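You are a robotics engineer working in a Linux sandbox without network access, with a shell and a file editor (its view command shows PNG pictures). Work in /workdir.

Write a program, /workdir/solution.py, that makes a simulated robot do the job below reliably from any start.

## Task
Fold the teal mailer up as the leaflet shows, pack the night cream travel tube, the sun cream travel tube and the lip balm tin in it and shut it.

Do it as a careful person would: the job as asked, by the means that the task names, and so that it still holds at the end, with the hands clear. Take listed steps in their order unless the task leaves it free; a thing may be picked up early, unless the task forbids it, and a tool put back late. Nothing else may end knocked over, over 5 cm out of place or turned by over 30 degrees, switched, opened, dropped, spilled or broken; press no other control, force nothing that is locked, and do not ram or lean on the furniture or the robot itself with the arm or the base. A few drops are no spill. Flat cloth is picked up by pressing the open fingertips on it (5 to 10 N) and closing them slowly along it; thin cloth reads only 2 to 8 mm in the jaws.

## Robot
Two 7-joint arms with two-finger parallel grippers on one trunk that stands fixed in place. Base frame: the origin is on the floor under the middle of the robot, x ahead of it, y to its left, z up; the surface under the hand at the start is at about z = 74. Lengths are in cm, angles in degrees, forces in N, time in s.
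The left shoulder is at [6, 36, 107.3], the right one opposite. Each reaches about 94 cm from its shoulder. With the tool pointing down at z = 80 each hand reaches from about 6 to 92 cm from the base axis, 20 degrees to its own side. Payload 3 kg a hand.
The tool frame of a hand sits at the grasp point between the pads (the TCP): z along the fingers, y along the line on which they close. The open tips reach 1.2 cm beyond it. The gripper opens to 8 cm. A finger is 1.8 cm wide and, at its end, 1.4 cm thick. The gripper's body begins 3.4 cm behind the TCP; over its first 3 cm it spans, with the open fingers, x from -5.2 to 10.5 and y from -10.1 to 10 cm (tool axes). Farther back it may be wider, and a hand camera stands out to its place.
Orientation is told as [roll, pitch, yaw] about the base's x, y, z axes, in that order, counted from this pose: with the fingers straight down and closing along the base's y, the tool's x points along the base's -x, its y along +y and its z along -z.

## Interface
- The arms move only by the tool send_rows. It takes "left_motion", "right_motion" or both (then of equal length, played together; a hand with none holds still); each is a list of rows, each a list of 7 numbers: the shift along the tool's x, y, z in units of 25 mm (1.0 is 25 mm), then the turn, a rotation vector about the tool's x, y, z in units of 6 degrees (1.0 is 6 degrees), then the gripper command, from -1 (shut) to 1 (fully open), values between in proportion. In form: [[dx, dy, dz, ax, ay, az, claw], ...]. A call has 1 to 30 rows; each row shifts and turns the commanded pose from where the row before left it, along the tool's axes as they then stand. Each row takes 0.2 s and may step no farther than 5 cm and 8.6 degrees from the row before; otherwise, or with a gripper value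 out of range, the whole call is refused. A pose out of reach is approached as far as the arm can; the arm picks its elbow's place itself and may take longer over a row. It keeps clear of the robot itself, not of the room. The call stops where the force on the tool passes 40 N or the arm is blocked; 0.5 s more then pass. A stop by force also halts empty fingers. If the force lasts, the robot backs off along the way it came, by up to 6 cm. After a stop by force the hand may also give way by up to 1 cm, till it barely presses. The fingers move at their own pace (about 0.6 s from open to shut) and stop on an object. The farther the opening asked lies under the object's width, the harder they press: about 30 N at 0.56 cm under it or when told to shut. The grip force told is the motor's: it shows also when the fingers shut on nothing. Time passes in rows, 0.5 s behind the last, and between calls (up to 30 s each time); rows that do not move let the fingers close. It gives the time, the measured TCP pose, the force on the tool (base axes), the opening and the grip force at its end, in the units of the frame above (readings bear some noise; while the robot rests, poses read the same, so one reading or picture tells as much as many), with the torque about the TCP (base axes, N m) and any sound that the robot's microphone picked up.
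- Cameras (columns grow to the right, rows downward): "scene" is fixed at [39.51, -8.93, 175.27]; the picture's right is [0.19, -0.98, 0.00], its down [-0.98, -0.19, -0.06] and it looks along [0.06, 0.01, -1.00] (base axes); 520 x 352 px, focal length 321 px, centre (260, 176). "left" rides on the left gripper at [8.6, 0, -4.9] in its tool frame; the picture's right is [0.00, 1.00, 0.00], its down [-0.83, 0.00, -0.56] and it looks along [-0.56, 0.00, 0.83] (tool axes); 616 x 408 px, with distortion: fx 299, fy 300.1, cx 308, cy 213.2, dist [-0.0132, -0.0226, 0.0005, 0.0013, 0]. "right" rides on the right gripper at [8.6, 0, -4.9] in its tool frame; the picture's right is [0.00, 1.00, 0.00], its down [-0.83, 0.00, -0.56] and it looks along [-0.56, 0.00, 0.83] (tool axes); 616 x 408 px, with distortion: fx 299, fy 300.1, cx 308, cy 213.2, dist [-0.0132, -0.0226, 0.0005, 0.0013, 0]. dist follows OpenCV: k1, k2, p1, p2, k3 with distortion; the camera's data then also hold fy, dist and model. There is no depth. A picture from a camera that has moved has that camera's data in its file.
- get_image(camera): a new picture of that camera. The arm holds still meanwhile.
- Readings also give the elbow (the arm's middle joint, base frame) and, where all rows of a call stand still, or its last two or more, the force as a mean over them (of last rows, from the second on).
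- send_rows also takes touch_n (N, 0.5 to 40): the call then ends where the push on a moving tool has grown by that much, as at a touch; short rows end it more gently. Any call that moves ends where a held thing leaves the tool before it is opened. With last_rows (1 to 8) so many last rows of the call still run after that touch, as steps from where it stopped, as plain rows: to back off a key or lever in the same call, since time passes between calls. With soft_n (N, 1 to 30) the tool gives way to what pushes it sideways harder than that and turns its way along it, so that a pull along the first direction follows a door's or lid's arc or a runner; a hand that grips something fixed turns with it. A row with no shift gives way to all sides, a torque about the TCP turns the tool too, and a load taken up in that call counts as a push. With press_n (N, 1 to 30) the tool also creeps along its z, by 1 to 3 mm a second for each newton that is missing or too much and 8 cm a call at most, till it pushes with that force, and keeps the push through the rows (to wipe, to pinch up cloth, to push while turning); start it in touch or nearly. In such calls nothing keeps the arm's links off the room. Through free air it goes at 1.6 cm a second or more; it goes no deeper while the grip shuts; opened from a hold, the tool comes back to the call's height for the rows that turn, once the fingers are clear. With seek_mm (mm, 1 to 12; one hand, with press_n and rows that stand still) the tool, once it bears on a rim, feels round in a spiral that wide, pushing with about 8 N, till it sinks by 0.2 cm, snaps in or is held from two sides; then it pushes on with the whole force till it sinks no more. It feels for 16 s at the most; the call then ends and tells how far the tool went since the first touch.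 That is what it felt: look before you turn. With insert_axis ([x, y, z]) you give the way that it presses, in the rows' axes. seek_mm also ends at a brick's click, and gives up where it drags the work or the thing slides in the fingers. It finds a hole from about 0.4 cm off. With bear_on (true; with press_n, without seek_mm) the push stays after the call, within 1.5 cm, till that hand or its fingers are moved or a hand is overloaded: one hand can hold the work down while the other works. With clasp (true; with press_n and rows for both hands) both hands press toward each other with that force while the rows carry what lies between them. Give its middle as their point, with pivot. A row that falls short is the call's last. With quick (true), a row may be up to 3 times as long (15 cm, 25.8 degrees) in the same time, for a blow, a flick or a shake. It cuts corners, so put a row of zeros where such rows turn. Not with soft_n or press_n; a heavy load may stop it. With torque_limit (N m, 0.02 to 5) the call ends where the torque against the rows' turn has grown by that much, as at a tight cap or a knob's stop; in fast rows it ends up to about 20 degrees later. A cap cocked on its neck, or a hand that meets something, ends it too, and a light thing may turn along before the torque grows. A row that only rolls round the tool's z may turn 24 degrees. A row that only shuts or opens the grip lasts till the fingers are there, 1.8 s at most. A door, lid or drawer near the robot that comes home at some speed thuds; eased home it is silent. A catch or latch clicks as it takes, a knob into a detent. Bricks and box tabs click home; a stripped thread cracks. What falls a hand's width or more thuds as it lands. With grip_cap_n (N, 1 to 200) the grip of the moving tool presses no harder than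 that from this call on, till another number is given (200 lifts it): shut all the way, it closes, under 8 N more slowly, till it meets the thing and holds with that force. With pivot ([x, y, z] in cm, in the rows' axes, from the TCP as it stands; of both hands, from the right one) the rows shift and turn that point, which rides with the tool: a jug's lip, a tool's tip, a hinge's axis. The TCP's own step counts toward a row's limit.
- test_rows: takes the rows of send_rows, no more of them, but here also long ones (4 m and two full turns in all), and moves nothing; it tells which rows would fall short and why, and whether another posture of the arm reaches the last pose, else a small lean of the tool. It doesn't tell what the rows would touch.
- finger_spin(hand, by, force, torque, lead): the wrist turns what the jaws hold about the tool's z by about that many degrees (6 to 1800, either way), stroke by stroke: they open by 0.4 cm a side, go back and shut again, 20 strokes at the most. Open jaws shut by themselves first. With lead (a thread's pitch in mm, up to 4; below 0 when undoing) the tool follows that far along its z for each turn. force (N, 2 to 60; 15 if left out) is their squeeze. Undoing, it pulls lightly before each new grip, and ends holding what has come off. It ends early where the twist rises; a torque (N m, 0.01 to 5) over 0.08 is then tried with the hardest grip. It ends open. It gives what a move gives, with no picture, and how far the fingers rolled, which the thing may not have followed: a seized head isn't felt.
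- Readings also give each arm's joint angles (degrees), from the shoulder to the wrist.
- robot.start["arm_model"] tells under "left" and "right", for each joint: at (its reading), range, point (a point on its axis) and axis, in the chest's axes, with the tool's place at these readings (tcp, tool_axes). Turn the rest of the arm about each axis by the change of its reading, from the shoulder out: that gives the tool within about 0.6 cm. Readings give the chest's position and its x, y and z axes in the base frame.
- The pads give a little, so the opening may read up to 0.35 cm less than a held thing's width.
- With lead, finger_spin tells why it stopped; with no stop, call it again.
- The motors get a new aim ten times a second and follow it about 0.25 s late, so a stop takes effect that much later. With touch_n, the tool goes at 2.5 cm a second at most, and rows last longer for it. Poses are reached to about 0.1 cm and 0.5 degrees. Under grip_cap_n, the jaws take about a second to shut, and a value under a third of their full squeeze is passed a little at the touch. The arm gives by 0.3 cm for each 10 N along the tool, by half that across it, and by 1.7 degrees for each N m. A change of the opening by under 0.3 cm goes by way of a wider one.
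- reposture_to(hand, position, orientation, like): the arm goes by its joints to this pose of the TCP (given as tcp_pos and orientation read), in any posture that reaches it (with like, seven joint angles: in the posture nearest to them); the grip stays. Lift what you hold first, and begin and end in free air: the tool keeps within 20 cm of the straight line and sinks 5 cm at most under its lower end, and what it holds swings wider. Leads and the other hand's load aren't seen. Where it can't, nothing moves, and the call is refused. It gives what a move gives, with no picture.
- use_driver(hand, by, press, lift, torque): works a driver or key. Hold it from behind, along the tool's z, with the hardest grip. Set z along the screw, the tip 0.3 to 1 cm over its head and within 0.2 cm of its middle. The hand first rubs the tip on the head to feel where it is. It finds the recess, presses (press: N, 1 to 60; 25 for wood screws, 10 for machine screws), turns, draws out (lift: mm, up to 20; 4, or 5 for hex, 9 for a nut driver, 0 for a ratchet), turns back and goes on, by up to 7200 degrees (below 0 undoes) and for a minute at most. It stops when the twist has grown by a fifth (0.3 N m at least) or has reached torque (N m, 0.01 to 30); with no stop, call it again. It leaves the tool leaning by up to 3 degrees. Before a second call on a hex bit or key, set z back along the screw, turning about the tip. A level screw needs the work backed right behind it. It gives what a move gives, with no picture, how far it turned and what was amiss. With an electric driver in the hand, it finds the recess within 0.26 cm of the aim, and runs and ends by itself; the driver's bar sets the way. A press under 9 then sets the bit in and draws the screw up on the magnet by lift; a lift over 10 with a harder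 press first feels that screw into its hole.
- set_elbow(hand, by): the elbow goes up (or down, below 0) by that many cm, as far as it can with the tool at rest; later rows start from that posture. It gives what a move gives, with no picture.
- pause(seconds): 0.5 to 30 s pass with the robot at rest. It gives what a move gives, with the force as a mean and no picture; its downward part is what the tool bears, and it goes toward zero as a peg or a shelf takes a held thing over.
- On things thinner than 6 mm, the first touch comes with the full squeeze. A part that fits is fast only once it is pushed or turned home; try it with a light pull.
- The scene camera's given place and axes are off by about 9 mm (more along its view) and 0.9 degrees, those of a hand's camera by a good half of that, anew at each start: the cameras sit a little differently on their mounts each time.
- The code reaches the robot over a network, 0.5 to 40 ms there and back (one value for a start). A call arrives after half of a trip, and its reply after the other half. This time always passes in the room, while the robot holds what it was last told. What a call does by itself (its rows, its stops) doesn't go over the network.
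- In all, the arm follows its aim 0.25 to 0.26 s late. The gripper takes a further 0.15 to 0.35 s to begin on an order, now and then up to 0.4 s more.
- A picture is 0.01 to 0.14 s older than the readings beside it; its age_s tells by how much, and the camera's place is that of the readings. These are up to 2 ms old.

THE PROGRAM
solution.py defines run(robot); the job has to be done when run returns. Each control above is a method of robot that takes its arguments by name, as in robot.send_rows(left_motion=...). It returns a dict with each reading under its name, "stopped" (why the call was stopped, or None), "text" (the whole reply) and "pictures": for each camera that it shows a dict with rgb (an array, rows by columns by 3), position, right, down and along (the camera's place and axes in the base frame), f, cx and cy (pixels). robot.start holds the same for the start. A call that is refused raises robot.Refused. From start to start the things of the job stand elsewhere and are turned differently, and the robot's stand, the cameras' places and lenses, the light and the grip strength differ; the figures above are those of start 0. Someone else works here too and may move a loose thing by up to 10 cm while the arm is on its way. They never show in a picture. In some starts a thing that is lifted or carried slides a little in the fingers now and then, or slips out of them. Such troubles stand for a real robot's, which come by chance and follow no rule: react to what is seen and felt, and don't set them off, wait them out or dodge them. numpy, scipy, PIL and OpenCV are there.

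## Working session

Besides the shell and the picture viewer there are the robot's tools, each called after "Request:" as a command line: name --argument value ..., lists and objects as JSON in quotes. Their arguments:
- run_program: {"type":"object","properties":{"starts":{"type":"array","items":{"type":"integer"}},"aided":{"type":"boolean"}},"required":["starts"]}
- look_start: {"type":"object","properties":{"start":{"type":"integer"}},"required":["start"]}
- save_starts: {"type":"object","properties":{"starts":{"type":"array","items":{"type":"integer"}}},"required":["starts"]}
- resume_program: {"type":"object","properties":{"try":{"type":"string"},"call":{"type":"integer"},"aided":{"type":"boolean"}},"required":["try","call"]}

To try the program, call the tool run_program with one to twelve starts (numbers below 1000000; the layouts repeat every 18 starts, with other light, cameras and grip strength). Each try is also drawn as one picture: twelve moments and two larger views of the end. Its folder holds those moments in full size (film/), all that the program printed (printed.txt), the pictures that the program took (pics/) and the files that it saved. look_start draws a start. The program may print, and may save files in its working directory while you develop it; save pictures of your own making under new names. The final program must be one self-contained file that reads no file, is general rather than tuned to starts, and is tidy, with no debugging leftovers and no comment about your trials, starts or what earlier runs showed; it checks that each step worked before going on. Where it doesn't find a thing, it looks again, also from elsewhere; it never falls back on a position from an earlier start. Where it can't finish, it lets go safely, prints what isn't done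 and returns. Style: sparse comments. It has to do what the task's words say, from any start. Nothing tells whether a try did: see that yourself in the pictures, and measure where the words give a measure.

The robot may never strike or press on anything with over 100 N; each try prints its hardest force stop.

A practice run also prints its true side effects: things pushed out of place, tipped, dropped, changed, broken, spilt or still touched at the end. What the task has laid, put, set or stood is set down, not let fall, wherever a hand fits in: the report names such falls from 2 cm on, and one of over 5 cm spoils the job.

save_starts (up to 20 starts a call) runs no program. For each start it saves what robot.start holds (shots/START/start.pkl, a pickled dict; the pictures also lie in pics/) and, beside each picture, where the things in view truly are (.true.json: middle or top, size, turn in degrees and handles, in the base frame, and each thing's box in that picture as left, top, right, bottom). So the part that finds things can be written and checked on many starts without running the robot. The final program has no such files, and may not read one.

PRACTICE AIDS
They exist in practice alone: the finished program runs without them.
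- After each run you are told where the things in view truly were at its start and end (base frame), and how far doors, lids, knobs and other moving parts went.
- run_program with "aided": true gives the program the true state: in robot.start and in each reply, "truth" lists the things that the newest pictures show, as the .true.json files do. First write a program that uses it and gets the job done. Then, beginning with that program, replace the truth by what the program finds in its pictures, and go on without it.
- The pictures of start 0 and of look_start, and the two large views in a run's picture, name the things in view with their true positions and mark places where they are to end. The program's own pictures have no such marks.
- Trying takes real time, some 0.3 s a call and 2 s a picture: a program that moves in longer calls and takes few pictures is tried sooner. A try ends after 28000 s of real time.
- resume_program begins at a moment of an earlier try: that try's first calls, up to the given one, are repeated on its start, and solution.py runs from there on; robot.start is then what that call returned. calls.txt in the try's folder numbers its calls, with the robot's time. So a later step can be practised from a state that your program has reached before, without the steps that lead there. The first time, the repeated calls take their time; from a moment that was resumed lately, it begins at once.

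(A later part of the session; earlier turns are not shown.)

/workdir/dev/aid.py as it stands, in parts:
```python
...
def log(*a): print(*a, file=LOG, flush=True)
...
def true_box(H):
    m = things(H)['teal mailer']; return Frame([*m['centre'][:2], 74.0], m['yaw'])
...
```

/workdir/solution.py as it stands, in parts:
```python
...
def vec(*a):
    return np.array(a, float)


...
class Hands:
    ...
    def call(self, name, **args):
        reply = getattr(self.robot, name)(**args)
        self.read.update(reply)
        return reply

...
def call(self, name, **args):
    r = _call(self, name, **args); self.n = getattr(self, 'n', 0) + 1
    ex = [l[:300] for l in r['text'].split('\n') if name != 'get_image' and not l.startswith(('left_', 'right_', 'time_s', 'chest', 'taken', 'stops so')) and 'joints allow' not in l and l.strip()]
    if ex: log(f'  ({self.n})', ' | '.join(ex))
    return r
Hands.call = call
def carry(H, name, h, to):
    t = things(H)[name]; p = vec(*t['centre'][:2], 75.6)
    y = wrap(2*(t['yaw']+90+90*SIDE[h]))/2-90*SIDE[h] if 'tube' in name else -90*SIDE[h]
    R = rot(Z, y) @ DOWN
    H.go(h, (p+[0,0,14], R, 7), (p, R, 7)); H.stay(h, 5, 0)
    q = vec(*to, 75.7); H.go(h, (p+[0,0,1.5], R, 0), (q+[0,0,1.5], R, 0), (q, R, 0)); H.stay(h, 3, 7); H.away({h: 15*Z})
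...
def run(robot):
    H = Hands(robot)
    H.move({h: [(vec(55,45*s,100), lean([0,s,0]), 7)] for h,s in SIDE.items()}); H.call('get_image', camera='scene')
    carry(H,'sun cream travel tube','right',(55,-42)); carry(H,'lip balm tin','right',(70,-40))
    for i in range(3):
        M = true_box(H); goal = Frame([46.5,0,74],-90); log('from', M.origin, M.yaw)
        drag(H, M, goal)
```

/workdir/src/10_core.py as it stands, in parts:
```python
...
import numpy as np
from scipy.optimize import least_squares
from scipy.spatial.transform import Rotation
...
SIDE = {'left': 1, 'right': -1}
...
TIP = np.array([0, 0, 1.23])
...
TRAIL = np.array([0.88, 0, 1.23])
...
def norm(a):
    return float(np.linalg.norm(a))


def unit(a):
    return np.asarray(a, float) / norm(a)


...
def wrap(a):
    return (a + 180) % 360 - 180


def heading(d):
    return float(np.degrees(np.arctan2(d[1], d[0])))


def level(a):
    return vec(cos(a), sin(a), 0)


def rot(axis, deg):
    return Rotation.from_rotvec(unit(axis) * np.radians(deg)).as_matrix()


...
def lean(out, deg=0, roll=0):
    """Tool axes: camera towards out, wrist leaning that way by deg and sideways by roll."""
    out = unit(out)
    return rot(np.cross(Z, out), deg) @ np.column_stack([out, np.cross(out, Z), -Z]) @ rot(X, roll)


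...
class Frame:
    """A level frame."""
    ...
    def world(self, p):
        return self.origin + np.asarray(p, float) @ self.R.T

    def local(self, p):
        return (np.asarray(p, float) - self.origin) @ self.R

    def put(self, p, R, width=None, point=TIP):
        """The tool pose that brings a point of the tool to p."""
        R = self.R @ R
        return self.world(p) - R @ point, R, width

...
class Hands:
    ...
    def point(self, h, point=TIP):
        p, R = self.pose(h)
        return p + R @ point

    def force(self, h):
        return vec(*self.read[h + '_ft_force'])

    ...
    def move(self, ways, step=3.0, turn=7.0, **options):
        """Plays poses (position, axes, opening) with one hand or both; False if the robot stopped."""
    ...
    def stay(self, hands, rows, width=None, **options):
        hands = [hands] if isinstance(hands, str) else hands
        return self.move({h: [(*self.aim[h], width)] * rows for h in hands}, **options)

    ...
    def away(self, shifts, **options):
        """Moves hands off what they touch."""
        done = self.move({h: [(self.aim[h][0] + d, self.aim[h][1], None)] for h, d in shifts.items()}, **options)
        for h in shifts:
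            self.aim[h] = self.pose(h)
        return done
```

```bash
cd /workdir; grep -l -i "drag" runs/*/log.txt; for r in 015 016 017; do echo == $r; sed -n '/^def run/,$p' runs/${r}*/solution.py | cut -c1-220; cut -c1-170 runs/${r}*/log.txt | head -24; done
```

```text
runs/025_start1/log.txt
== 015
def run(robot):
    b = Bot(robot); b.show=['left']
    b.move('sun cream travel tube','right',[52,-50])
    b.path(left=[([50,35,100],rot(Z,-90)@R0,0)],right=[([50,-45,100],rot(Z,90)@R0,8)]); b.shot('scene'); b.truth()
    b.hold('right',[0,-8.3,.3],lean(-Y,30),8,14,pt=[.88,0,1.23]); b.st('hold')
    scoop(b,'left',Y,27,-5.65,4,2.0)
    for a0,a1 in((5,20),(20,40),(40,60),(60,75)):
        A=np.linspace(a0,a1,6); arc(b,'left',Y,-5.65,31.2,A,[30]*6,v=2); b.st('arc %d'%a1)
    b.shot('scene')
    A=np.linspace(75,20,10); arc(b,'left',Y,-5.65,31.2,A,[30]*10,v=3); b.st('back')
    b.go('left',b.cmd['left'][0]+[0,6,0]); b.st('free')
    b.go('right',b.cmd['right'][0]+[0,-3,8]); b.shot('scene'); b.st('released')
[9] hold t=17.8 l:[-7.2  50.42 26.05] f[ 0.1  0.1 -0.3] w0.0 M[57.1, -15.5, 74.1],0,0 
[11] table 0.16 t=22.4 l:[-0.06 28.51  1.39] f[-0.3  0.6  0.8] w0.0 M[57.1, -15.5, 74.1],0,0 
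[13] edge 27.04 z 0.24 t=24.9 l:[ 0.09 27.92  1.47] f[0.3 3.9 0.7] w0.0 M[57.1, -15.5, 74.1],0,0 
[14] lifted t=26.8 l:[-0.09 27.98  2.84] f[-0.2 -0.3 -0.5] w0.0 M[57.1, -15.7, 74.2],1,0 T=1
other corner drop -0.6206432761606785
[15] rolled t=27.9 l:[-0.31 27.89  2.46] f[ 0.6 -1.4 -0.3] w0.0 M[57.1, -15.7, 74.2],1,0 T=1
[16] in t=29.4 l:[ 0.01 27.17  2.67] f[1.2 0.1 0.9] w0.0 M[57.1, -15.7, 74.2],1,0 T=1
[17] arc 20 t=31.2 l:[-0.06 24.85 11.53] f[-0.4  0.2  0. ] w0.0 M[57.1, -15.7, 74.2],1,0 T=1
[18] arc 40 t=33.9 l:[-0.18 19.42 20.87] f[-0.8  1.5  1.1] w0.0 M[57.1, -15.7, 74.2],1,0 
[19] arc 60 t=36.7 l:[-0.18 11.14 27.78] f[-0.2 -0.3 -0.3] w0.0 M[57.1, -15.7, 74.2],1,0 
[20] arc 75 t=38.4 l:[-0.25  3.55 30.89] f[-0.2 -0.4  0.7] w0.0 M[57.1, -15.7, 74.2],1,0 
[22] back t=42.8 l:[-0.11 24.69 11.41] f[0.2 0.  0.1] w0.0 M[57.1, -15.7, 74.2],1,0 T=1
[23] free t=43.7 l:[-0.01 30.7  11.43] f[ 0.5 -0.6  0.6] w0.0 M[57.1, -15.7, 74.2],1,0 T=1
[25] released t=44.8 l:[ 0.01 30.71 11.42] f[ 0.3 -0.6  0.3] w0.0 M[57.1, -15.7, 74.2],1,0 T=1
== 016
def run(robot):
    b = Bot(robot); b.show=['left']
    b.cmd['right']=(b.cmd['right'][0],b.cmd['right'][1]); b.shot('scene'); b.truth()
    scoop(b,'left',Y,27,-5.65,5,2.2)
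    for a0,a1 in((6,20),(20,40),(40,60),(60,75)):
        A=np.linspace(a0,a1,6); arc(b,'left',Y,-5.65,31.2,A,[30]*6,v=2); b.st('arc %d'%a1)
    A=np.linspace(75,20,10); arc(b,'left',Y,-5.65,31.2,A,[30]*10,v=3); b.st('back')
    b.go('left',b.cmd['left'][0]+[0,6,0]); b.st('free')
    b.go('right',b.cmd['right'][0]+[0,-3,8]); b.shot('scene'); b.st('released')
[3] table -0.00 t=22.7 l:[-0.06 28.42  1.23] f[-0.2 -0.1  2.9] w0.0 M[57.1, -15.5, 74.1],0,0 
[4] low -0.00 t=23.4 l:[-0.02 28.25  1.23] f[-1.3  3.7  3.3] w0.0 M[57.1, -15.5, 74.1],0,0 
[5] scooped [ 0.11 26.12  1.96] t=27.9 l:[-0.27 27.47  2.53] f[ 0.  -0.3 -0.5] w0.0 M[57.2, -15.8, 74.2],0,0 T=1
[6] level [-0.02 25.86  1.63] t=29.1 l:[-0.01 27.24  2.25] f[ 0.5 -0.4  0.3] w0.0 M[57.2, -15.8, 74.2],0,0 T=1
[7] arc 20 t=30.8 l:[ 0.08 25.06 11.46] f[ 1.3 -0.3 -0.4] w0.0 M[57.2, -15.8, 74.2],0,0 T=1
[8] arc 40 t=33.5 l:[-0.08 19.66 20.84] f[ 0.   0.3 -1.1] w0.0 M[57.2, -15.8, 74.2],0,0 
[9] arc 60 t=36.3 l:[ 0.03 11.31 27.77] f[ 0.4 -0.2 -0.6] w0.0 M[57.2, -15.8, 74.2],0,0 
[10] arc 75 t=38.2 l:[-0.14  3.8  30.89] f[ 0.8  0.4 -0.2] w0.0 M[57.2, -15.8, 74.2],0,0 
[11] back t=42.5 l:[ 0.05 25.03 11.49] f[-0.1 -0.4  0. ] w0.0 M[57.2, -15.8, 74.2],0,0 T=1
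[12] free t=43.5 l:[ 0.   31.02 11.19] f[ 0.6  0.2 -0.1] w0.0 M[57.2, -15.8, 74.2],0,0 T=1
[14] released t=44.6 l:[ 0.04 31.02 11.16] f[-0.3 -0.1 -0.6] w0.0 M[57.2, -15.8, 74.2],0,0 T=1
== 017
def run(robot):
    b = Bot(robot); b.show=['left','right']; b.dec=1; h='left'; out=Y
    b.shot('scene'); b.truth()
    P=lambda u,z: out*u+Z*z
    for N,dz in((5,.1),(8,.1)):
        b.path(**{h:[b.at(P(27.6,3),lean(out),w=0),b.at(P(27.6,.35),lean(out))]})
        b.still(h,7,press_n=4); z0=b.loc(h)[2]; b.st('table %.2f'%z0)
        b.go(h,b.cmd[h][0]+[0,0,.17]); b.st('up %.2f'%b.loc(h)[2])
        o=dict(press_n=N,insert_axis=[-1,0,0])
        b.still(h,10,**o); b.st('edge %s'%b.loc(h))
        b.call('pause',seconds=2); b.st('pause')
        for i in range(4):
            b.path(v=dz,opts=o,**{h:[(b.cmd[h][0]+[0,0,.3],b.cmd[h][1])]}); b.st('lift %s'%b.loc(h))
        b.go(h,b.cmd[h][0]+[0,2,1])
[3] table 0.00 t=22.7 l:[-0.07 28.51  1.23] f[-1.7  0.6  4.7] w0.0 r:[ 0.21 -8.15  1.78] f[-4.1  0.2 12.7] w7.99 M[57.1, -15.5, 74.1],0,0 
[4] up 0.01 t=23.4 l:[-0.09 28.51  1.24] f[-0.5  0.3  0.2] w0.0 r:[ 0.21 -8.15  1.78] f[-3.7  0.  13.4] w7.99 M[57.1, -15.5, 74.1],0,0 
[5] edge [-0.02 27.    0.02] t=26.0 l:[-0.01 27.88  1.25] f[0.8 4.  1. ] w0.0 r:[ 0.23 -8.2   1.78] f[-1.8 -0.6 14.4] w7.99 M[57.1, -15.5, 74.2],0,0 
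[6] pause t=28.5 l:[-0.01 27.88  1.25] f[1.1 3.9 0.4] w0.0 r:[ 0.23 -8.2   1.78] f[-2.7 -1.6 14.9] w7.99 M[57.1, -15.5, 74.2],0,0 
[7] lift [-0.03 26.99  0.21] t=29.6 l:[-0.02 27.87  1.44] f[ 0.8  5.1 -0.5] w0.0 r:[ 0.24 -8.2   1.78] f[-2.5  0.  14.8] w7.99 M[57.1, -15.5, 74.2],0,0 
[8] lift [-0.04 26.98  0.51] t=30.8 l:[-0.03 27.85  1.74] f[ 0.3  7.4 -0.5] w0.0 r:[ 0.24 -8.21  1.77] f[-1.6 -0.3 14.8] w7.99 M[57.1, -15.5, 74.2],0,0 B=0.7 L=0.8
[9] lift [-0.01 26.95  0.78] t=31.9 l:[ 0.   27.82  2.01] f[ 0.4  3.3 -0.3] w0.0 r:[ 0.24 -8.23  1.77] f[-1.9 -1.7 14.5] w7.99 M[57.1, -15.5, 74.2],0,0 B=1.1 L=1.1
[10] lift [-0.03 26.92  1.11] t=33.0 l:[-0.02 27.79  2.34] f[-0.4  5.9 -0.3] w0.0 r:[ 0.25 -8.25  1.77] f[-1.8 -2.1 13.9] w7.99 M[57.1, -15.6, 74.2],0,0 B=1.4 L=1.5
[13] table 0.01 t=36.6 l:[ 0.05 28.11  1.24] f[0.1 1.1 4.8] w0.0 r:[ 0.25 -8.25  1.77] f[-0.7 -2.  14.2] w7.99 M[57.1, -15.6, 74.2],0,0 
[14] up 0.01 t=37.4 l:[-0.03 28.11  1.24] f[-0.3 -0.9  0.8] w0.0 r:[ 0.25 -8.25  1.77] f[-1.7 -1.  14.3] w7.99 M[57.1, -15.6, 74.2],0,0 
[15] edge [ 0.07 26.82  0.06] t=39.9 l:[ 0.07 27.7   1.29] f[-0.5  9.3  1. ] w0.0 r:[ 0.25 -8.34  1.78] f[-1.7 -3.4 14.1] w7.99 M[57.1, -15.7, 74.2],0,0 
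[16] pause t=42.4 l:[ 0.07 27.69  1.29] f[0.5 9.4 2.1] w0.0 r:[ 0.25 -8.35  1.78] f[-0.8 -3.1 13.2] w7.99 M[57.1, -15.7, 74.2],0,0 
[17] lift [ 0.07 26.77  0.37] t=43.6 l:[ 0.07 27.65  1.6 ] f[-0.5  6.7 -0.3] w0.0 r:[ 0.26 -8.37  1.78] f[-1.7 -3.6 13.3] w7.99 M[57.1, -15.7, 74.2],0,0 L=0.6
[18] lift [ 0.05 26.77  0.64] t=44.7 l:[ 0.05 27.65  1.87] f[-1.2  7.5 -0.8] w0.0 r:[ 0.26 -8.38  1.78] f[-0.6 -3.2 13.6] w7.99 M[57.1, -15.7, 74.2],0,0 B=0.8 L=1.0
[19] lift [ 0.05 26.73  0.87] t=45.8 l:[ 0.05 27.61  2.1 ] f[-0.7  8.3 -0.3] w0.0 r:[ 0.28 -8.41  1.78] f[-1.4 -2.8 13.3] w7.99 M[57.1, -15.7, 74.2],0,0 B=1.1 L=1.4
[20] lift [ 0.07 26.71  1.15] t=47.0 l:[ 0.08 27.59  2.38] f[-0.3  8.5  0.7] w0.0 r:[ 0.28 -8.42  1.78] f[-1.8 -4.1 14.4] w7.99 M[57.1, -15.8, 74.2],0,0 B=1.5 L=2.0
```

```bash
cd /workdir; cat > dev/t.py <<'E'
def drag(H, M, d, N=8, v=1.0, w=0, plain=False, ln=0, sh=0):
    c = M.world([0,1,0]); c1 = c+[sh,0,0]
    def at(t, z): return {h: Frame(c+(c1-c)*t, d*(t-.5)).put([0, 9*s, z], lean([0,s,0],ln), w, TRAIL if ln else TIP) for h, s in SIDE.items()}
    H.move({h: [at(0,4)[h], at(0,.7)[h]] for h in SIDE})
    H.stay(list(SIDE), 8, press_n=N)
    z = {h: H.point(h,TRAIL if ln else TIP)[2]-74 for h in SIDE}
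    n = int(np.ceil((norm(c1-c)+9*abs(np.radians(d)))/v))
    H.move({h: [at(t, z[h])[h] for t in np.arange(1,n+1)/n] for h in SIDE}, **({} if plain else dict(press_n=N)), turn=8.5); f=[H.force(h) for h in SIDE]
    H.away({h: 4*Z for h in SIDE}); M1=true_box(H); log(N,v,w,plain,ln,'turn %.2f'%((M1.yaw-M.yaw)/(d or 1e9)), 'shift', M1.world([0,1,0])-c, f)
def run(robot):
    H = Hands(robot)
    drag(H,true_box(H),0,sh=12)
    d=40
    for k in (dict(),dict(N=3),dict(N=16),dict(v=.3),dict(v=1.3),dict(w=3),dict(plain=True),dict(ln=20),dict(ln=20,N=3,v=.5)):
        drag(H,true_box(H),d,**k); d=-d
E
dev/b
```

```text
(no output)
```

Request:
resume_program --try "025_start1" --call 24 --aided true

```text
start 1: the program ran to its end; ended at 109 s after 40 calls; force stops 12, the hardest at 40 N; side effects: none; picture: runs/026_start1/film.png
truly, at the start (base frame, cm): teal mailer middle [56.3, -0.6, 74.1], turned -65.0 degrees; night cream travel tube middle [54.1, 43.3, 74.8], turned -71.0 degrees; teal mailer inside top [56.7, -0.5, 74.3], turned -65.0 degrees; sun cream travel tube middle [52.2, -22.8, 74.8], turned -128.0 degrees; lip balm tin middle [74.7, -15.5, 74.9], turned -20.0 degrees; teal mailer right inner wall middle [64.1, -17.1, 74.1], turned to 0.0 degrees (shut 90.0, open 0.0); teal mailer right front ear middle [53.8, -14.6, 74.1], turned to -0.0 degrees (shut 90.0, open 0.0); teal mailer left inner wall middle [48.5, 15.8, 74.1], turned to 0.0 degrees (shut 90.0, open 0.0); teal mailer right wall top middle [62.8, -14.4, 74.1], turned to 0.0 degrees (shut 90.0, open 0.0); teal mailer right outer wall middle [61.5, -11.6, 74.1], turned to -0.0 degrees (shut 90.0, open 0.0); teal mailer left wall top middle [49.8, 13.1, 74.1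], turned to 0.0 degrees (shut 90.0, open 0.0); teal mailer left outer wall middle [51.1, 10.3, 74.1], turned to -0.0 degrees (shut 90.0, open 0.0); teal mailer left back ear middle [58.9, 13.3, 74.1], turned to 0.0 degrees (shut 90.0, open 0.0); teal mailer right back ear middle [68.7, -7.4, 74.1], turned to 0.0 degrees (shut 90.0, open 0.0); teal mailer left front ear middle [43.9, 6.2, 74.1], turned to -0.0 degrees (shut 90.0, open 0.0); teal mailer front wall middle [48.8, -4.2, 74.1], turned to 0.0 degrees (shut 90.0, open 0.0)
truly, at the end (base frame, cm): teal mailer middle [49.0, -0.1, 74.2], turned -83.0 degrees; night cream travel tube middle [54.1, 43.3, 74.8], turned -71.0 degrees; teal mailer inside top [49.3, -0.1, 74.3], turned -83.0 degrees; sun cream travel tube middle [55.0, -41.9, 74.8], turned -129.0 degrees; lip balm tin middle [70.0, -40.0, 74.9], turned -20.0 degrees; teal mailer left outer wall middle [47.4, 11.9, 74.2], turned to 0.0 degrees (shut 90.0, open 0.0); teal mailer right outer wall middle [50.5, -12.1, 74.2], turned to 0.0 degrees (shut 90.0, open 0.0); teal mailer right back ear middle [58.6, -10.4, 74.2], turned to 0.1 degrees (shut 90.0, open 0.0); teal mailer left wall top middle [47.0, 14.9, 74.2], turned to 0.1 degrees (shut 90.0, open 0.0); teal mailer right wall top middle [50.9, -15.2, 74.2], turned to 0.1 degrees (shut 90.0, open 0.0); teal mailer left front ear middle [39.3, 10.2, 74.2], turned to 0.1 degrees (shut 90.0, open 0.0); teal mailer left inner wall middle [46.6, 17.9, 74.2], turned to 0.1 degrees (shut 90.0, open 0.0); teal mailer left back ear middle [55.7, 12.3, 74.2], turned to 0.1 degrees (shut 90.0, open 0.0); teal mailer right inner wall middle [51.3, -18.2, 74.2], turned to 0.0 degrees (shut 90.0, open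 0.0); teal mailer back wall middle [57.3, 1.0, 74.2], turned to 0.0 degrees (shut 90.0, open 0.0); teal mailer front wall middle [40.7, -1.2, 74.2], turned to 0.3 degrees (shut 90.0, open 0.0)
truly, parts that move: teal mailer right inner wall turns from 90 (shut) to 0 (open) degrees: 0 at the start, 0 to 0 on the way, 0 at the end; teal mailer right front ear turns from 90 (shut) to 0 (open) degrees: -0 at the start, -0 to 0.2 on the way, 0.2 at the end; teal mailer left inner wall turns from 90 (shut) to 0 (open) degrees: 0 at the start, 0 to 0.1 on the way, 0.1 at the end; teal mailer right wall top turns from 90 (shut) to 0 (open) degrees: 0 at the start, 0 to 0.1 on the way, 0.1 at the end; teal mailer right outer wall turns from 90 (shut) to 0 (open) degrees: -0 at the start, -0 to 0.3 on the way, 0 at the end; teal mailer left wall top turns from 90 (shut) to 0 (open) degrees: 0 at the start, 0 to 0.1 on the way, 0.1 at the end; teal mailer left outer wall turns from 90 (shut) to 0 (open) degrees: -0 at the start, -0 to 0.2 on the way, 0 at the end; teal mailer left back ear turns from 90 (shut) to 0 (open) degrees: 0 at the start, 0 to 0.1 on the way, 0.1 at the end
```

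```bash
cd /workdir; dev/l
```

```text
/workdir/runs/026_start1/
  (2) stopped in row 3 (right hand): the force on the tool passed its limit at 40 N (the readings are from after the stop); the commanded pose is now the measured one
  (3) stopped in row 3 (right hand): the force on the tool passed its limit at 40 N (the readings are from after the stop); the commanded pose is now the measured one
8 1.0 0 False 0 turn 0.00 shift [ 0.4 -0.1  0. ] [array([-0.1,  0.2,  0.7]), array([-0.9, -0.5,  1.8])]
  (6) stopped in row 3 (right hand): the force on the tool passed its limit at 40 N (the readings are from after the stop); the commanded pose is now the measured one
  (7) stopped in row 2 (right hand): the force on the tool passed its limit at 40 N (the readings are from after the stop); the commanded pose is now the measured one
8 1.0 0 False 0 turn 0.03 shift [-0.1   0.12  0.  ] [array([-0.5, -0.5, -0.8]), array([-0.1, -0.1, -0.1])]
  (11) stopped in row 4 (left hand): the force on the tool passed its limit at 40 N (the readings are from after the stop); the commanded pose is now the measured one
3 1.0 0 False 0 turn 0.05 shift [ 0.   -0.03  0.  ] [array([0.9, 0. , 0.8]), array([-0.4,  0.7,  2. ])]
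  (15) stopped in row 4 (right hand): the force on the tool passed its limit at 40 N (the readings are from after the stop); the commanded pose is now the measured one
16 1.0 0 False 0 turn 0.15 shift [0.19 0.   0.  ] [array([-0.2, -0.7, -1. ]), array([-0.2,  0.2,  0.6])]
  (19) stopped in row 6 (left hand): the force on the tool passed its limit at 40 N (the readings are from after the stop); the commanded pose is now the measured one
8 0.3 0 False 0 turn 0.10 shift [ 0.01 -0.07  0.  ] [array([-0.4, -0.6,  0.4]), array([-1. ,  0.1,  2.2])]
  (23) stopped in row 2 (right hand): the force on the tool passed its limit at 40 N (the readings are from after the stop); the commanded pose is now the measured one
8 1.3 0 False 0 turn 0.03 shift [-0.1   0.02  0.  ] [array([-0.2, -0.5,  0. ]), array([-3.2, -1.4,  8.8])]
  (27) stopped in row 2 (left hand): the force on the tool passed its limit at 40 N (the readings are from after the stop); the commanded pose is now the measured one
8 1.0 3 False 0 turn -0.00 shift [-0.1  0.   0. ] [array([-0.1, -0.3,  0.2]), array([-1.3, -0.1,  2.5])]
  (31) stopped in row 3 (right hand): the force on the tool passed its limit at 40 N (the readings are from after the stop); the commanded pose is now the measured one
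8 1.0 0 True 0 turn 0.07 shift [ 0.19 -0.05  0.  ] [array([-0.2,  0.2, -0.1]), array([ 0.1, -0.2, -0.1])]
  (35) stopped in row 7 (left hand): the force on the tool passed its limit at 40 N (the readings are from after the stop); the commanded pose is now the measured one
8 1.0 0 False 20 turn 0.47 shift [0.11 0.07 0.  ] [array([-0.1,  0.5,  0.5]), array([-0.6, -0.5,  1.4])]
3 0.5 0 False 20 turn 0.38 shift [ 0.3  -0.04  0.  ] [array([-1.2,  0.4,  4.7]), array([-0.5, -0.5,  3.2])]
```

```bash
cd /workdir; sed -n 22,34p runs/026_start1/calls.txt | cut -c1-250; python3 - <<'E'
s=open('/workdir/dev/t.py').read()
a=open('/workdir/runs/025_start1/solution.py').read()
carry=a[a.index('def carry'):a.index('def drag')]
open('/workdir/dev/carry.py','w').write(carry)
s=s.replace("    drag(H,true_box(H),0,sh=12)\n","""    H.move({h: [(vec(55,45*s,100), lean([0,s,0]), 7)] for h,s in SIDE.items()}); H.call('get_image', camera='scene')
    carry(H,'sun cream travel tube','right',(55,-42)); carry(H,'lip balm tin','right',(70,-40))
    H.move({h: [(vec(57,10*s,85), lean([0,s,0]), 0)] for h,s in SIDE.items()})
""").replace("d=40","d=-40")
open('/workdir/dev/t.py','w').write(carry+s)
E
dev/b
```

```text
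22 47.2 s send_rows
23 48.3 s send_rows
24 49.2 s send_rows
25 50.3 s send_rows
26 51.4 s send_rows
27 52.4 s send_rows
28 53.3 s send_rows
29 54.8 s send_rows
30 55.8 s send_rows
31 56.7 s send_rows
32 57.6 s send_rows
33 59.7 s send_rows
34 61.9 s send_rows
```

Request:
run_program --starts '[1]' --aided true

```text
start 1: the program ran to its end; ended at 88 s after 49 calls; force stops 9, the hardest at 40 N; side effects: none; picture: runs/027_start1/film.png
truly, at the start (base frame, cm): teal mailer middle [56.3, -0.6, 74.1], turned -65.0 degrees; night cream travel tube middle [54.1, 43.3, 74.8], turned -71.0 degrees; teal mailer inside top [56.7, -0.5, 74.3], turned -65.0 degrees; sun cream travel tube middle [52.2, -22.8, 74.8], turned -128.0 degrees; lip balm tin middle [74.7, -15.5, 74.9], turned -20.0 degrees; teal mailer right inner wall middle [64.1, -17.1, 74.1], turned to 0.0 degrees (shut 90.0, open 0.0); teal mailer right front ear middle [53.8, -14.6, 74.1], turned to -0.0 degrees (shut 90.0, open 0.0); teal mailer left inner wall middle [48.5, 15.8, 74.1], turned to 0.0 degrees (shut 90.0, open 0.0); teal mailer right wall top middle [62.8, -14.4, 74.1], turned to 0.0 degrees (shut 90.0, open 0.0); teal mailer right outer wall middle [61.5, -11.6, 74.1], turned to -0.0 degrees (shut 90.0, open 0.0); teal mailer left wall top middle [49.8, 13.1, 74.1], turned to 0.0 degrees (shut 90.0, open 0.0); teal mailer left outer wall middle [51.1, 10.3, 74.1], turned to -0.0 degrees (shut 90.0, open 0.0); teal mailer left back ear middle [58.9, 13.3, 74.1], turned to 0.0 degrees (shut 90.0, open 0.0); teal mailer right back ear middle [68.7, -7.4, 74.1], turned to 0.0 degrees (shut 90.0, open 0.0); teal mailer left front ear middle [43.9, 6.2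, 74.1], turned to -0.0 degrees (shut 90.0, open 0.0); teal mailer front wall middle [48.8, -4.2, 74.1], turned to 0.0 degrees (shut 90.0, open 0.0)
truly, at the end (base frame, cm): teal mailer middle [56.4, -1.2, 74.2], turned -50.0 degrees; night cream travel tube middle [54.1, 43.3, 74.8], turned -71.0 degrees; teal mailer inside top [56.7, -0.9, 74.3], turned -50.0 degrees; sun cream travel tube middle [54.9, -41.9, 74.8], turned -128.0 degrees; lip balm tin middle [73.1, -22.8, 74.9], turned -27.0 degrees; teal mailer back wall middle [62.8, 4.2, 74.2], turned to -0.0 degrees (shut 90.0, open 0.0); teal mailer front wall middle [50.0, -6.6, 74.2], turned to 0.0 degrees (shut 90.0, open 0.0); teal mailer right front ear middle [57.4, -15.3, 74.2], turned to 0.1 degrees (shut 90.0, open 0.0); teal mailer left back ear middle [55.3, 12.9, 74.2], turned to 0.3 degrees (shut 90.0, open 0.0); teal mailer lid middle [69.1, 9.5, 74.2], turned to 0.0 degrees (shut 90.0, open 0.0); teal mailer right outer wall middle [64.2, -10.4, 74.2], turned to 0.0 degrees (shut 90.0, open 0.0); teal mailer left lid wing middle [62.6, 17.4, 74.2], turned to 0.2 degrees (shut 90.0, open 0.0); teal mailer left outer wall middle [48.6, 8.1, 74.2], turned to 0.0 degrees (shut 90.0, open 0.0); teal mailer right wall top middle [66.2, -12.8, 74.2], turned to 0.1 degrees (shut 90.0, open 0.0); teal mailer left wall top middle [46.6, 10.4, 74.2], turned to 0.0 degrees (shut 90.0, open 0.0); teal mailer right inner wall middle [68.1, -15.1, 74.2], turned to 0.1 degrees (shut 90.0, open 0.0)
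truly, parts that move: teal mailer right inner wall turns from 90 (shut) to 0 (open) degrees: 0 at the start, 0 to 0.1 on the way, 0.1 at the end; teal mailer right front ear turns from 90 (shut) to 0 (open) degrees: -0 at the start, -0 to 0.1 on the way, 0.1 at the end; teal mailer left inner wall turns from 90 (shut) to 0 (open) degrees: 0 at the start, 0 to 0 on the way, -0 at the end; teal mailer right wall top turns from 90 (shut) to 0 (open) degrees: 0 at the start, 0 to 0.1 on the way, 0.1 at the end; teal mailer right outer wall turns from 90 (shut) to 0 (open) degrees: -0 at the start, -0 to 0.1 on the way, 0 at the end; teal mailer left wall top turns from 90 (shut) to 0 (open) degrees: 0 at the start, 0 to 0 on the way, 0 at the end; teal mailer left outer wall turns from 90 (shut) to 0 (open) degrees: -0 at the start, -0 to 0.2 on the way, 0 at the end; teal mailer left back ear turns from 90 (shut) to 0 (open) degrees: 0 at the start, 0 to 0.3 on the way, 0.3 at the end
```

```bash
cd /workdir; dev/l 150
```

```text
/workdir/runs/027_start1/
  (15) stopped in row 3 (left hand): the force on the tool passed its limit at 40 N (the readings are from after the stop); the commanded pose is now 
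  (16) stopped in row 4 (left hand): the force on the tool passed its limit at 40 N (the readings are from after the stop); the commanded pose is now 
8 1.0 0 False 0 turn 0.10 shift [ 0.03 -0.06  0.  ] [array([-0.2, -0.1,  1.3]), array([-1. ,  0.3,  0.4])]
  (20) stopped in row 4 (right hand): the force on the tool passed its limit at 40 N (the readings are from after the stop); the commanded pose is now
3 1.0 0 False 0 turn 0.07 shift [-0.02  0.05  0.  ] [array([-0.2, -0.1,  0.3]), array([-0.3,  0. ,  0.4])]
  (24) stopped in row 3 (left hand): the force on the tool passed its limit at 40 N (the readings are from after the stop); the commanded pose is now 
16 1.0 0 False 0 turn 0.05 shift [-0.19 -0.13  0.  ] [array([-0.9,  0.2,  0.9]), array([-0.4, -0.4,  0.8])]
  (28) stopped in row 20 (right hand): the force on the tool passed its limit at 40 N (the readings are from after the stop); the commanded pose is no
8 0.3 0 False 0 turn 0.40 shift [ 0.56 -0.06  0.  ] [array([-0.4, -0.8,  1.8]), array([-1.6,  0.1,  3.2])]
  (32) stopped in row 2 (left hand): the force on the tool passed its limit at 40 N (the readings are from after the stop); the commanded pose is now 
8 1.3 0 False 0 turn 0.03 shift [-0.09 -0.11  0.  ] [array([-0.3, -0.6, -0.5]), array([ 0.1, -0.3,  0.5])]
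  (36) stopped in row 6 (left hand): the force on the tool passed its limit at 40 N (the readings are from after the stop); the commanded pose is now 
8 1.0 3 False 0 turn 0.25 shift [ 0.18 -0.07  0.  ] [array([0.4, 1. , 0.7]), array([-1.3, -1.3,  3.4])]
  (40) stopped in row 3 (left hand): the force on the tool passed its limit at 40 N (the readings are from after the stop); the commanded pose is now 
8 1.0 0 True 0 turn 0.07 shift [-0.26 -0.14  0.  ] [array([-0.3, -0.3, -1.3]), array([-0.5,  0.3,  0.1])]
  (44) stopped in row 5 (right hand): the force on the tool passed its limit at 40 N (the readings are from after the stop); the commanded pose is now
8 1.0 0 False 20 turn 0.25 shift [-0.23  0.01  0.  ] [array([-0.1, -0.3,  0.3]), array([ 0. , -0.3,  0.3])]
3 0.5 0 False 20 turn 0.35 shift [-0.02  0.13  0.  ] [array([-1.1,  1.5,  3.4]), array([ 1.5, -0.5,  2.1])]
```

```bash
cd /workdir; python3 - <<'E'
s=open('/workdir/dev/t.py').read()
s=s[:s.index('def run')]+'''def run(robot):
    H = Hands(robot)
    d=-30
    for k in (dict(N=4,v=.1),dict(N=4,v=.2),dict(N=2,v=.2),dict(N=4,v=.2,ln=30),dict(N=2,v=.4,ln=30),dict(N=10,v=.15,ln=30),dict(N=4,v=.2,w=3)):
        drag(H,true_box(H),d,**k); d=-d
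'''
s=s.replace("at(0,.7)","at(0,.55)").replace("H.stay(list(SIDE), 8, press_n=N)","H.stay(list(SIDE), 8, press_n=3)")
open('/workdir/dev/t.py','w').write(s)
E
dev/b
```

```text
(no output)
```

Request:
resume_program --try "027_start1" --call 13 --aided true

```text
start 1: the program ran to its end; ended at 100 s after 29 calls; force stops 1, the hardest at 40 N; side effects: none; picture: runs/028_start1/film.png
truly, at the start (base frame, cm): teal mailer middle [56.3, -0.6, 74.1], turned -65.0 degrees; night cream travel tube middle [54.1, 43.3, 74.8], turned -71.0 degrees; teal mailer inside top [56.7, -0.5, 74.3], turned -65.0 degrees; sun cream travel tube middle [52.2, -22.8, 74.8], turned -128.0 degrees; lip balm tin middle [74.7, -15.5, 74.9], turned -20.0 degrees; teal mailer right inner wall middle [64.1, -17.1, 74.1], turned to 0.0 degrees (shut 90.0, open 0.0); teal mailer right front ear middle [53.8, -14.6, 74.1], turned to -0.0 degrees (shut 90.0, open 0.0); teal mailer left inner wall middle [48.5, 15.8, 74.1], turned to 0.0 degrees (shut 90.0, open 0.0); teal mailer right wall top middle [62.8, -14.4, 74.1], turned to 0.0 degrees (shut 90.0, open 0.0); teal mailer right outer wall middle [61.5, -11.6, 74.1], turned to -0.0 degrees (shut 90.0, open 0.0); teal mailer left wall top middle [49.8, 13.1, 74.1], turned to 0.0 degrees (shut 90.0, open 0.0); teal mailer left outer wall middle [51.1, 10.3, 74.1], turned to -0.0 degrees (shut 90.0, open 0.0); teal mailer left back ear middle [58.9, 13.3, 74.1], turned to 0.0 degrees (shut 90.0, open 0.0); teal mailer right back ear middle [68.7, -7.4, 74.1], turned to 0.0 degrees (shut 90.0, open 0.0); teal mailer left front ear middle [43.9, 6.2, 74.1], turned to -0.0 degrees (shut 90.0, open 0.0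); teal mailer front wall middle [48.8, -4.2, 74.1], turned to 0.0 degrees (shut 90.0, open 0.0)
truly, at the end (base frame, cm): teal mailer middle [56.6, -0.3, 74.2], turned -69.0 degrees; night cream travel tube middle [54.1, 43.3, 74.8], turned -71.0 degrees; teal mailer inside top [57.0, -0.2, 74.3], turned -69.0 degrees; sun cream travel tube middle [54.9, -41.9, 74.8], turned -128.0 degrees; lip balm tin middle [73.0, -23.2, 74.9], turned -26.0 degrees; teal mailer left back ear middle [60.2, 13.3, 74.2], turned to 0.5 degrees (shut 90.0, open 0.0); teal mailer right front ear middle [53.0, -14.0, 74.2], turned to 0.1 degrees (shut 90.0, open 0.0); teal mailer right outer wall middle [61.0, -11.6, 74.2], turned to 0.0 degrees (shut 90.0, open 0.0); teal mailer back wall middle [64.5, 2.7, 74.1], turned to -0.0 degrees (shut 90.0, open 0.0); teal mailer left outer wall middle [52.3, 11.0, 74.2], turned to 0.0 degrees (shut 90.0, open 0.0); teal mailer front wall middle [48.8, -3.3, 74.2], turned to 0.0 degrees (shut 90.0, open 0.0); teal mailer right wall top middle [62.1, -14.5, 74.2], turned to 0.0 degrees (shut 90.0, open 0.0); teal mailer left wall top middle [51.2, 13.8, 74.2], turned to 0.0 degrees (shut 90.0, open 0.0); teal mailer left lid wing middle [68.6, 15.2, 74.2], turned to 0.1 degrees (shut 90.0, open 0.0); teal mailer right inner wall middle [63.1, -17.3, 74.2], turned to -0.0 degrees (shut 90.0, open 0.0); teal mailer left inner wall middle [50.1, 16.7, 74.2], turned to -0.0 degrees (shut 90.0, open 0.0)
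truly, parts that move: teal mailer right inner wall turns from 90 (shut) to 0 (open) degrees: 0 at the start, 0 to 0 on the way, -0 at the end; teal mailer right front ear turns from 90 (shut) to 0 (open) degrees: -0 at the start, -0 to 0.1 on the way, 0.1 at the end; teal mailer left inner wall turns from 90 (shut) to 0 (open) degrees: 0 at the start, 0 to 0 on the way, -0 at the end; teal mailer right wall top turns from 90 (shut) to 0 (open) degrees: 0 at the start, 0 to 0 on the way, 0 at the end; teal mailer right outer wall turns from 90 (shut) to 0 (open) degrees: -0 at the start, -0 to 0.1 on the way, 0 at the end; teal mailer left wall top turns from 90 (shut) to 0 (open) degrees: 0 at the start, 0 to 0 on the way, 0 at the end; teal mailer left outer wall turns from 90 (shut) to 0 (open) degrees: -0 at the start, -0 to 0.4 on the way, 0 at the end; teal mailer left back ear turns from 90 (shut) to 0 (open) degrees: 0 at the start, 0 to 0.5 on the way, 0.5 at the end
```

```bash
cd /workdir; dev/l 150
```

```text
/workdir/runs/028_start1/
4 0.1 0 False 0 turn 0.43 shift [-0.03  0.09  0.  ] [array([-0.9,  1.1,  4. ]), array([ 1.5, -1.9,  2.6])]
4 0.2 0 False 0 turn 0.50 shift [ 0.11 -0.05  0.  ] [array([1.7, 1.8, 4.5]), array([-2.1, -2.2,  5.7])]
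2 0.2 0 False 0 turn 0.30 shift [-0.34  0.16  0.  ] [array([-1.3,  0.1,  1.9]), array([-1. , -0.3,  1.4])]
4 0.2 0 False 30 turn 0.50 shift [0.29 0.14 0.  ] [array([0.1, 0.8, 4. ]), array([-2. , -1. ,  3.3])]
2 0.4 0 False 30 turn 0.27 shift [-0.03 -0.12  0.  ] [array([-0.6,  0.3,  3.7]), array([0.7, 0.7, 3.5])]
  (24) stopped in row 10 (left hand): the force on the tool passed its limit at 40 N (the readings are from after the stop); the commanded pose is now
10 0.15 0 False 30 turn 0.13 shift [ 0.17 -0.04  0.  ] [array([ 1.1, -0.6, -0.6]), array([-0.8, -0.2,  1. ])]
4 0.2 3 False 0 turn 0.27 shift [0.16 0.07 0.  ] [array([-1.6,  0.3,  3.3]), array([ 2. , -1. ,  2.9])]
```

```bash
cd /workdir
sed -i 's/from scipy.optimize import least_squares/from scipy.optimize import least_squares, nnls/' src/10_core.py
cat > src/40_slide.py <<'E'


# Places on the right half of the flat blank where a finger can push: x, y, outward heading.
RIM = [(7, -11.1, -90), (14.2, -8.4, 0), (18.3, -5.17, -87), (20.8, 0, 0), (18.3, 5.17, 87), (14.2, 8.4, 0),
       (12.7, 17.8, 0), (10.9, 20.4, 69), (7.7, 24.4, 0), (4.5, 27, 90)]
RIM += [(-x, y, 180 - a) for x, y, a in RIM]
MIDDLE = vec(0, 5.5, 0)


def between(a, b, t):
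    turn = a.yaw + t * wrap(b.yaw - a.yaw)
    return Frame((1 - t) * a.world(MIDDLE) + t * b.world(MIDDLE) - rot(Z, turn) @ MIDDLE, turn)


def push_places(box, goal, edge):
    """The two rim places from which the blank is best pushed to goal, with their cost."""
    frames = [between(box, goal, t) for t in (0, .5, 1)]
    shift, spin, radius = goal.world(MIDDLE) - box.world(MIDDLE), np.radians(wrap(goal.yaw - box.yaw)), 13.5
    loads = [unit(np.r_[(shift @ f.R)[:2], radius * spin]) for f in frames]
    best = (np.inf, None)
    for left in RIM:
        for right in RIM:
            ends = np.array([f.world([[*left[:2], 0], [*right[:2], 0]]) for f in frames])
            span = norm(ends[0, 0] - ends[0, 1])
            slant = max(abs(wrap(heading(l - r) - 90)) for l, r in ends)
            if span < 22 or slant > 75 or max(edge.local(ends[..., :])[..., 0].ravel()) > 37:
                continue
            for cone in (3, 10, 17, 24, 31):
                pushes = [(vec(x, y, 0) - MIDDLE, -level(a + c)) for x, y, a in (left, right) for c in (-cone, cone)]
                A = np.array([[f[0], f[1], np.cross(p, f)[2] / radius] for p, f in pushes]).T
                fits = [nnls(A, w) for w in loads]
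                if max(r for _, r in fits) < .02:
                    cost = cone + max(slant - 50, 0) + 8 * max(x.sum() for x, _ in fits) + 30 * (span < 26)
                    best = min(best, (cost, {'left': left, 'right': right}), key=lambda b: b[0])
                    break
    return best


def push_blank(H, box, goal, places):
    def poses(t, off, z):
        f = between(box, goal, t)
        return {h: f.put(vec(x, y, z[h]) + (off + .88) * level(a), lean(level(a + flip[h])), 0) for h, (x, y, a) in places.items()}

    middle = between(box, goal, .5).yaw
    flip = {h: 0 if abs(wrap(middle + a - 90 * SIDE[h])) < 100 else 180 for h, (_, _, a) in places.items()}
    hover = {h: .45 for h in SIDE}
    high, low = poses(0, 1, {h: 9 for h in SIDE}), poses(0, 1, hover)
    H.move({h: [high[h], low[h]] for h in SIDE})
    length = max(norm(poses(1, 0, hover)[h][0] - poses(0, 0, hover)[h][0]) for h in SIDE)
    n = int(np.ceil(length / 3))
    for t, off in [(0, 1), (0, 1), (0, 0)] + [(i / n, 0) for i in range(1, n + 1)]:
        for h in SIDE:
            hover[h] -= .8 * (box.local(H.point(h))[2] - .14)
        if not H.move({h: [p] for h, p in poses(t, off, hover).items()}, step=.6 if off == 0 else .1):
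            break
        log('   z', [round(box.local(H.point(h))[2], 2) for h in SIDE], [H.force(h) for h in SIDE])  #DBG
    H.away({h: 9 * Z for h in SIDE})
E
cat > dev/t.py <<'E'
def run(robot):
    H = Hands(robot); edge=Frame([40.2,0,74],0)
    for goal in (Frame([57.5,0,74],90),Frame([46.7,0,74],-90)):
      for i in range(6):
        M=true_box(H); d=wrap(goal.yaw-M.yaw); log('at',M.origin,M.yaw)
        if abs(d)<4 and norm(M.origin-goal.origin)<1: break
        opts=[]
        for lim in (60,45,30):
            g=between(M,goal,min(1,lim/max(abs(d),1))); g=Frame(g.origin+goal.world(MIDDLE)-g.world(MIDDLE),g.yaw) if i==0 else g
            c,p=push_places(M,g,edge); opts.append((c-lim*.4,lim,g,p))
        c,lim,g,p=min(opts,key=lambda o:o[0]); log('plan',c,lim,p,g.origin,g.yaw)
        push_blank(H,M,g,p)
E
dev/b
```

```text
(no output)
```

Request:
resume_program --try "025_start1" --call 12 --aided true

```text
start 1: the program ran to its end; ended at 167 s after 89 calls; force stops 0; side effects: none; picture: runs/029_start1/film.png
truly, at the start (base frame, cm): teal mailer middle [56.3, -0.6, 74.1], turned -65.0 degrees; night cream travel tube middle [54.1, 43.3, 74.8], turned -71.0 degrees; teal mailer inside top [56.7, -0.5, 74.3], turned -65.0 degrees; sun cream travel tube middle [52.2, -22.8, 74.8], turned -128.0 degrees; lip balm tin middle [74.7, -15.5, 74.9], turned -20.0 degrees; teal mailer right inner wall middle [64.1, -17.1, 74.1], turned to 0.0 degrees (shut 90.0, open 0.0); teal mailer right front ear middle [53.8, -14.6, 74.1], turned to -0.0 degrees (shut 90.0, open 0.0); teal mailer left inner wall middle [48.5, 15.8, 74.1], turned to 0.0 degrees (shut 90.0, open 0.0); teal mailer right wall top middle [62.8, -14.4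, 74.1], turned to 0.0 degrees (shut 90.0, open 0.0); teal mailer right outer wall middle [61.5, -11.6, 74.1], turned to -0.0 degrees (shut 90.0, open 0.0); teal mailer left wall top middle [49.8, 13.1, 74.1], turned to 0.0 degrees (shut 90.0, open 0.0); teal mailer left outer wall middle [51.1, 10.3, 74.1], turned to -0.0 degrees (shut 90.0, open 0.0); teal mailer left back ear middle [58.9, 13.3, 74.1], turned to 0.0 degrees (shut 90.0, open 0.0); teal mailer right back ear middle [68.7, -7.4, 74.1], turned to 0.0 degrees (shut 90.0, open 0.0); teal mailer left front ear middle [43.9, 6.2, 74.1], turned to -0.0 degrees (shut 90.0, open 0.0); teal mailer front wall middle [48.8, -4.2, 74.1], turned to 0.0 degrees (shut 90.0, open 0.0)
truly, at the end (base frame, cm): teal mailer middle [46.7, 0.0, 74.2], turned -90.0 degrees; night cream travel tube middle [54.1, 43.3, 74.8], turned -71.0 degrees; teal mailer inside top [47.1, 0.0, 74.3], turned -90.0 degrees; sun cream travel tube middle [55.0, -41.9, 74.8], turned -129.0 degrees; lip balm tin middle [70.0, -40.0, 74.9], turned -20.0 degrees; teal mailer right inner wall middle [46.7, -18.2, 74.2], turned to 0.1 degrees (shut 90.0, open 0.0); teal mailer left inner wall middle [46.8, 18.2, 74.2], turned to 0.1 degrees (shut 90.0, open 0.0); teal mailer right wall top middle [46.7, -15.2, 74.2], turned to -0.1 degrees (shut 90.0, open 0.0); teal mailer left wall top middle [46.8, 15.2, 74.2], turned to -0.1 degrees (shut 90.0, open 0.0); teal mailer left front ear middle [38.5, 11.5, 74.2], turned to 0.1 degrees (shut 90.0, open 0.0); teal mailer right back ear middle [55.0, -11.5, 74.2], turned to 0.1 degrees (shut 90.0, open 0.0); teal mailer left outer wall middle [46.8, 12.1, 74.2], turned to 0.0 degrees (shut 90.0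, open 0.0); teal mailer right outer wall middle [46.7, -12.1, 74.2], turned to 0.0 degrees (shut 90.0, open 0.0); teal mailer right lid wing middle [63.5, -10.2, 74.2], turned to 0.0 degrees (shut 90.0, open 0.0); teal mailer right front ear middle [38.4, -11.4, 74.2], turned to 0.0 degrees (shut 90.0, open 0.0); teal mailer left back ear middle [55.1, 11.5, 74.2], turned to 0.1 degrees (shut 90.0, open 0.0)
truly, parts that move: teal mailer right inner wall turns from 90 (shut) to 0 (open) degrees: 0 at the start, 0 to 1 on the way, 0.1 at the end; teal mailer right front ear turns from 90 (shut) to 0 (open) degrees: -0 at the start, -0 to 0.1 on the way, 0 at the end; teal mailer left inner wall turns from 90 (shut) to 0 (open) degrees: 0 at the start, -0.9 to 0.1 on the way, 0.1 at the end; teal mailer right wall top turns from 90 (shut) to 0 (open) degrees: 0 at the start, -0.4 to 1.1 on the way, -0.1 at the end; teal mailer right outer wall turns from 90 (shut) to 0 (open) degrees: -0 at the start, -0 to 0.2 on the way, 0 at the end; teal mailer left wall top turns from 90 (shut) to 0 (open) degrees: 0 at the start, -1.3 to 0 on the way, -0.1 at the end; teal mailer left outer wall turns from 90 (shut) to 0 (open) degrees: -0 at the start, -0.5 to 0.5 on the way, 0 at the end; teal mailer left back ear turns from 90 (shut) to 0 (open) degrees: 0 at the start, 0 to 0.1 on the way, 0.1 at the end
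```

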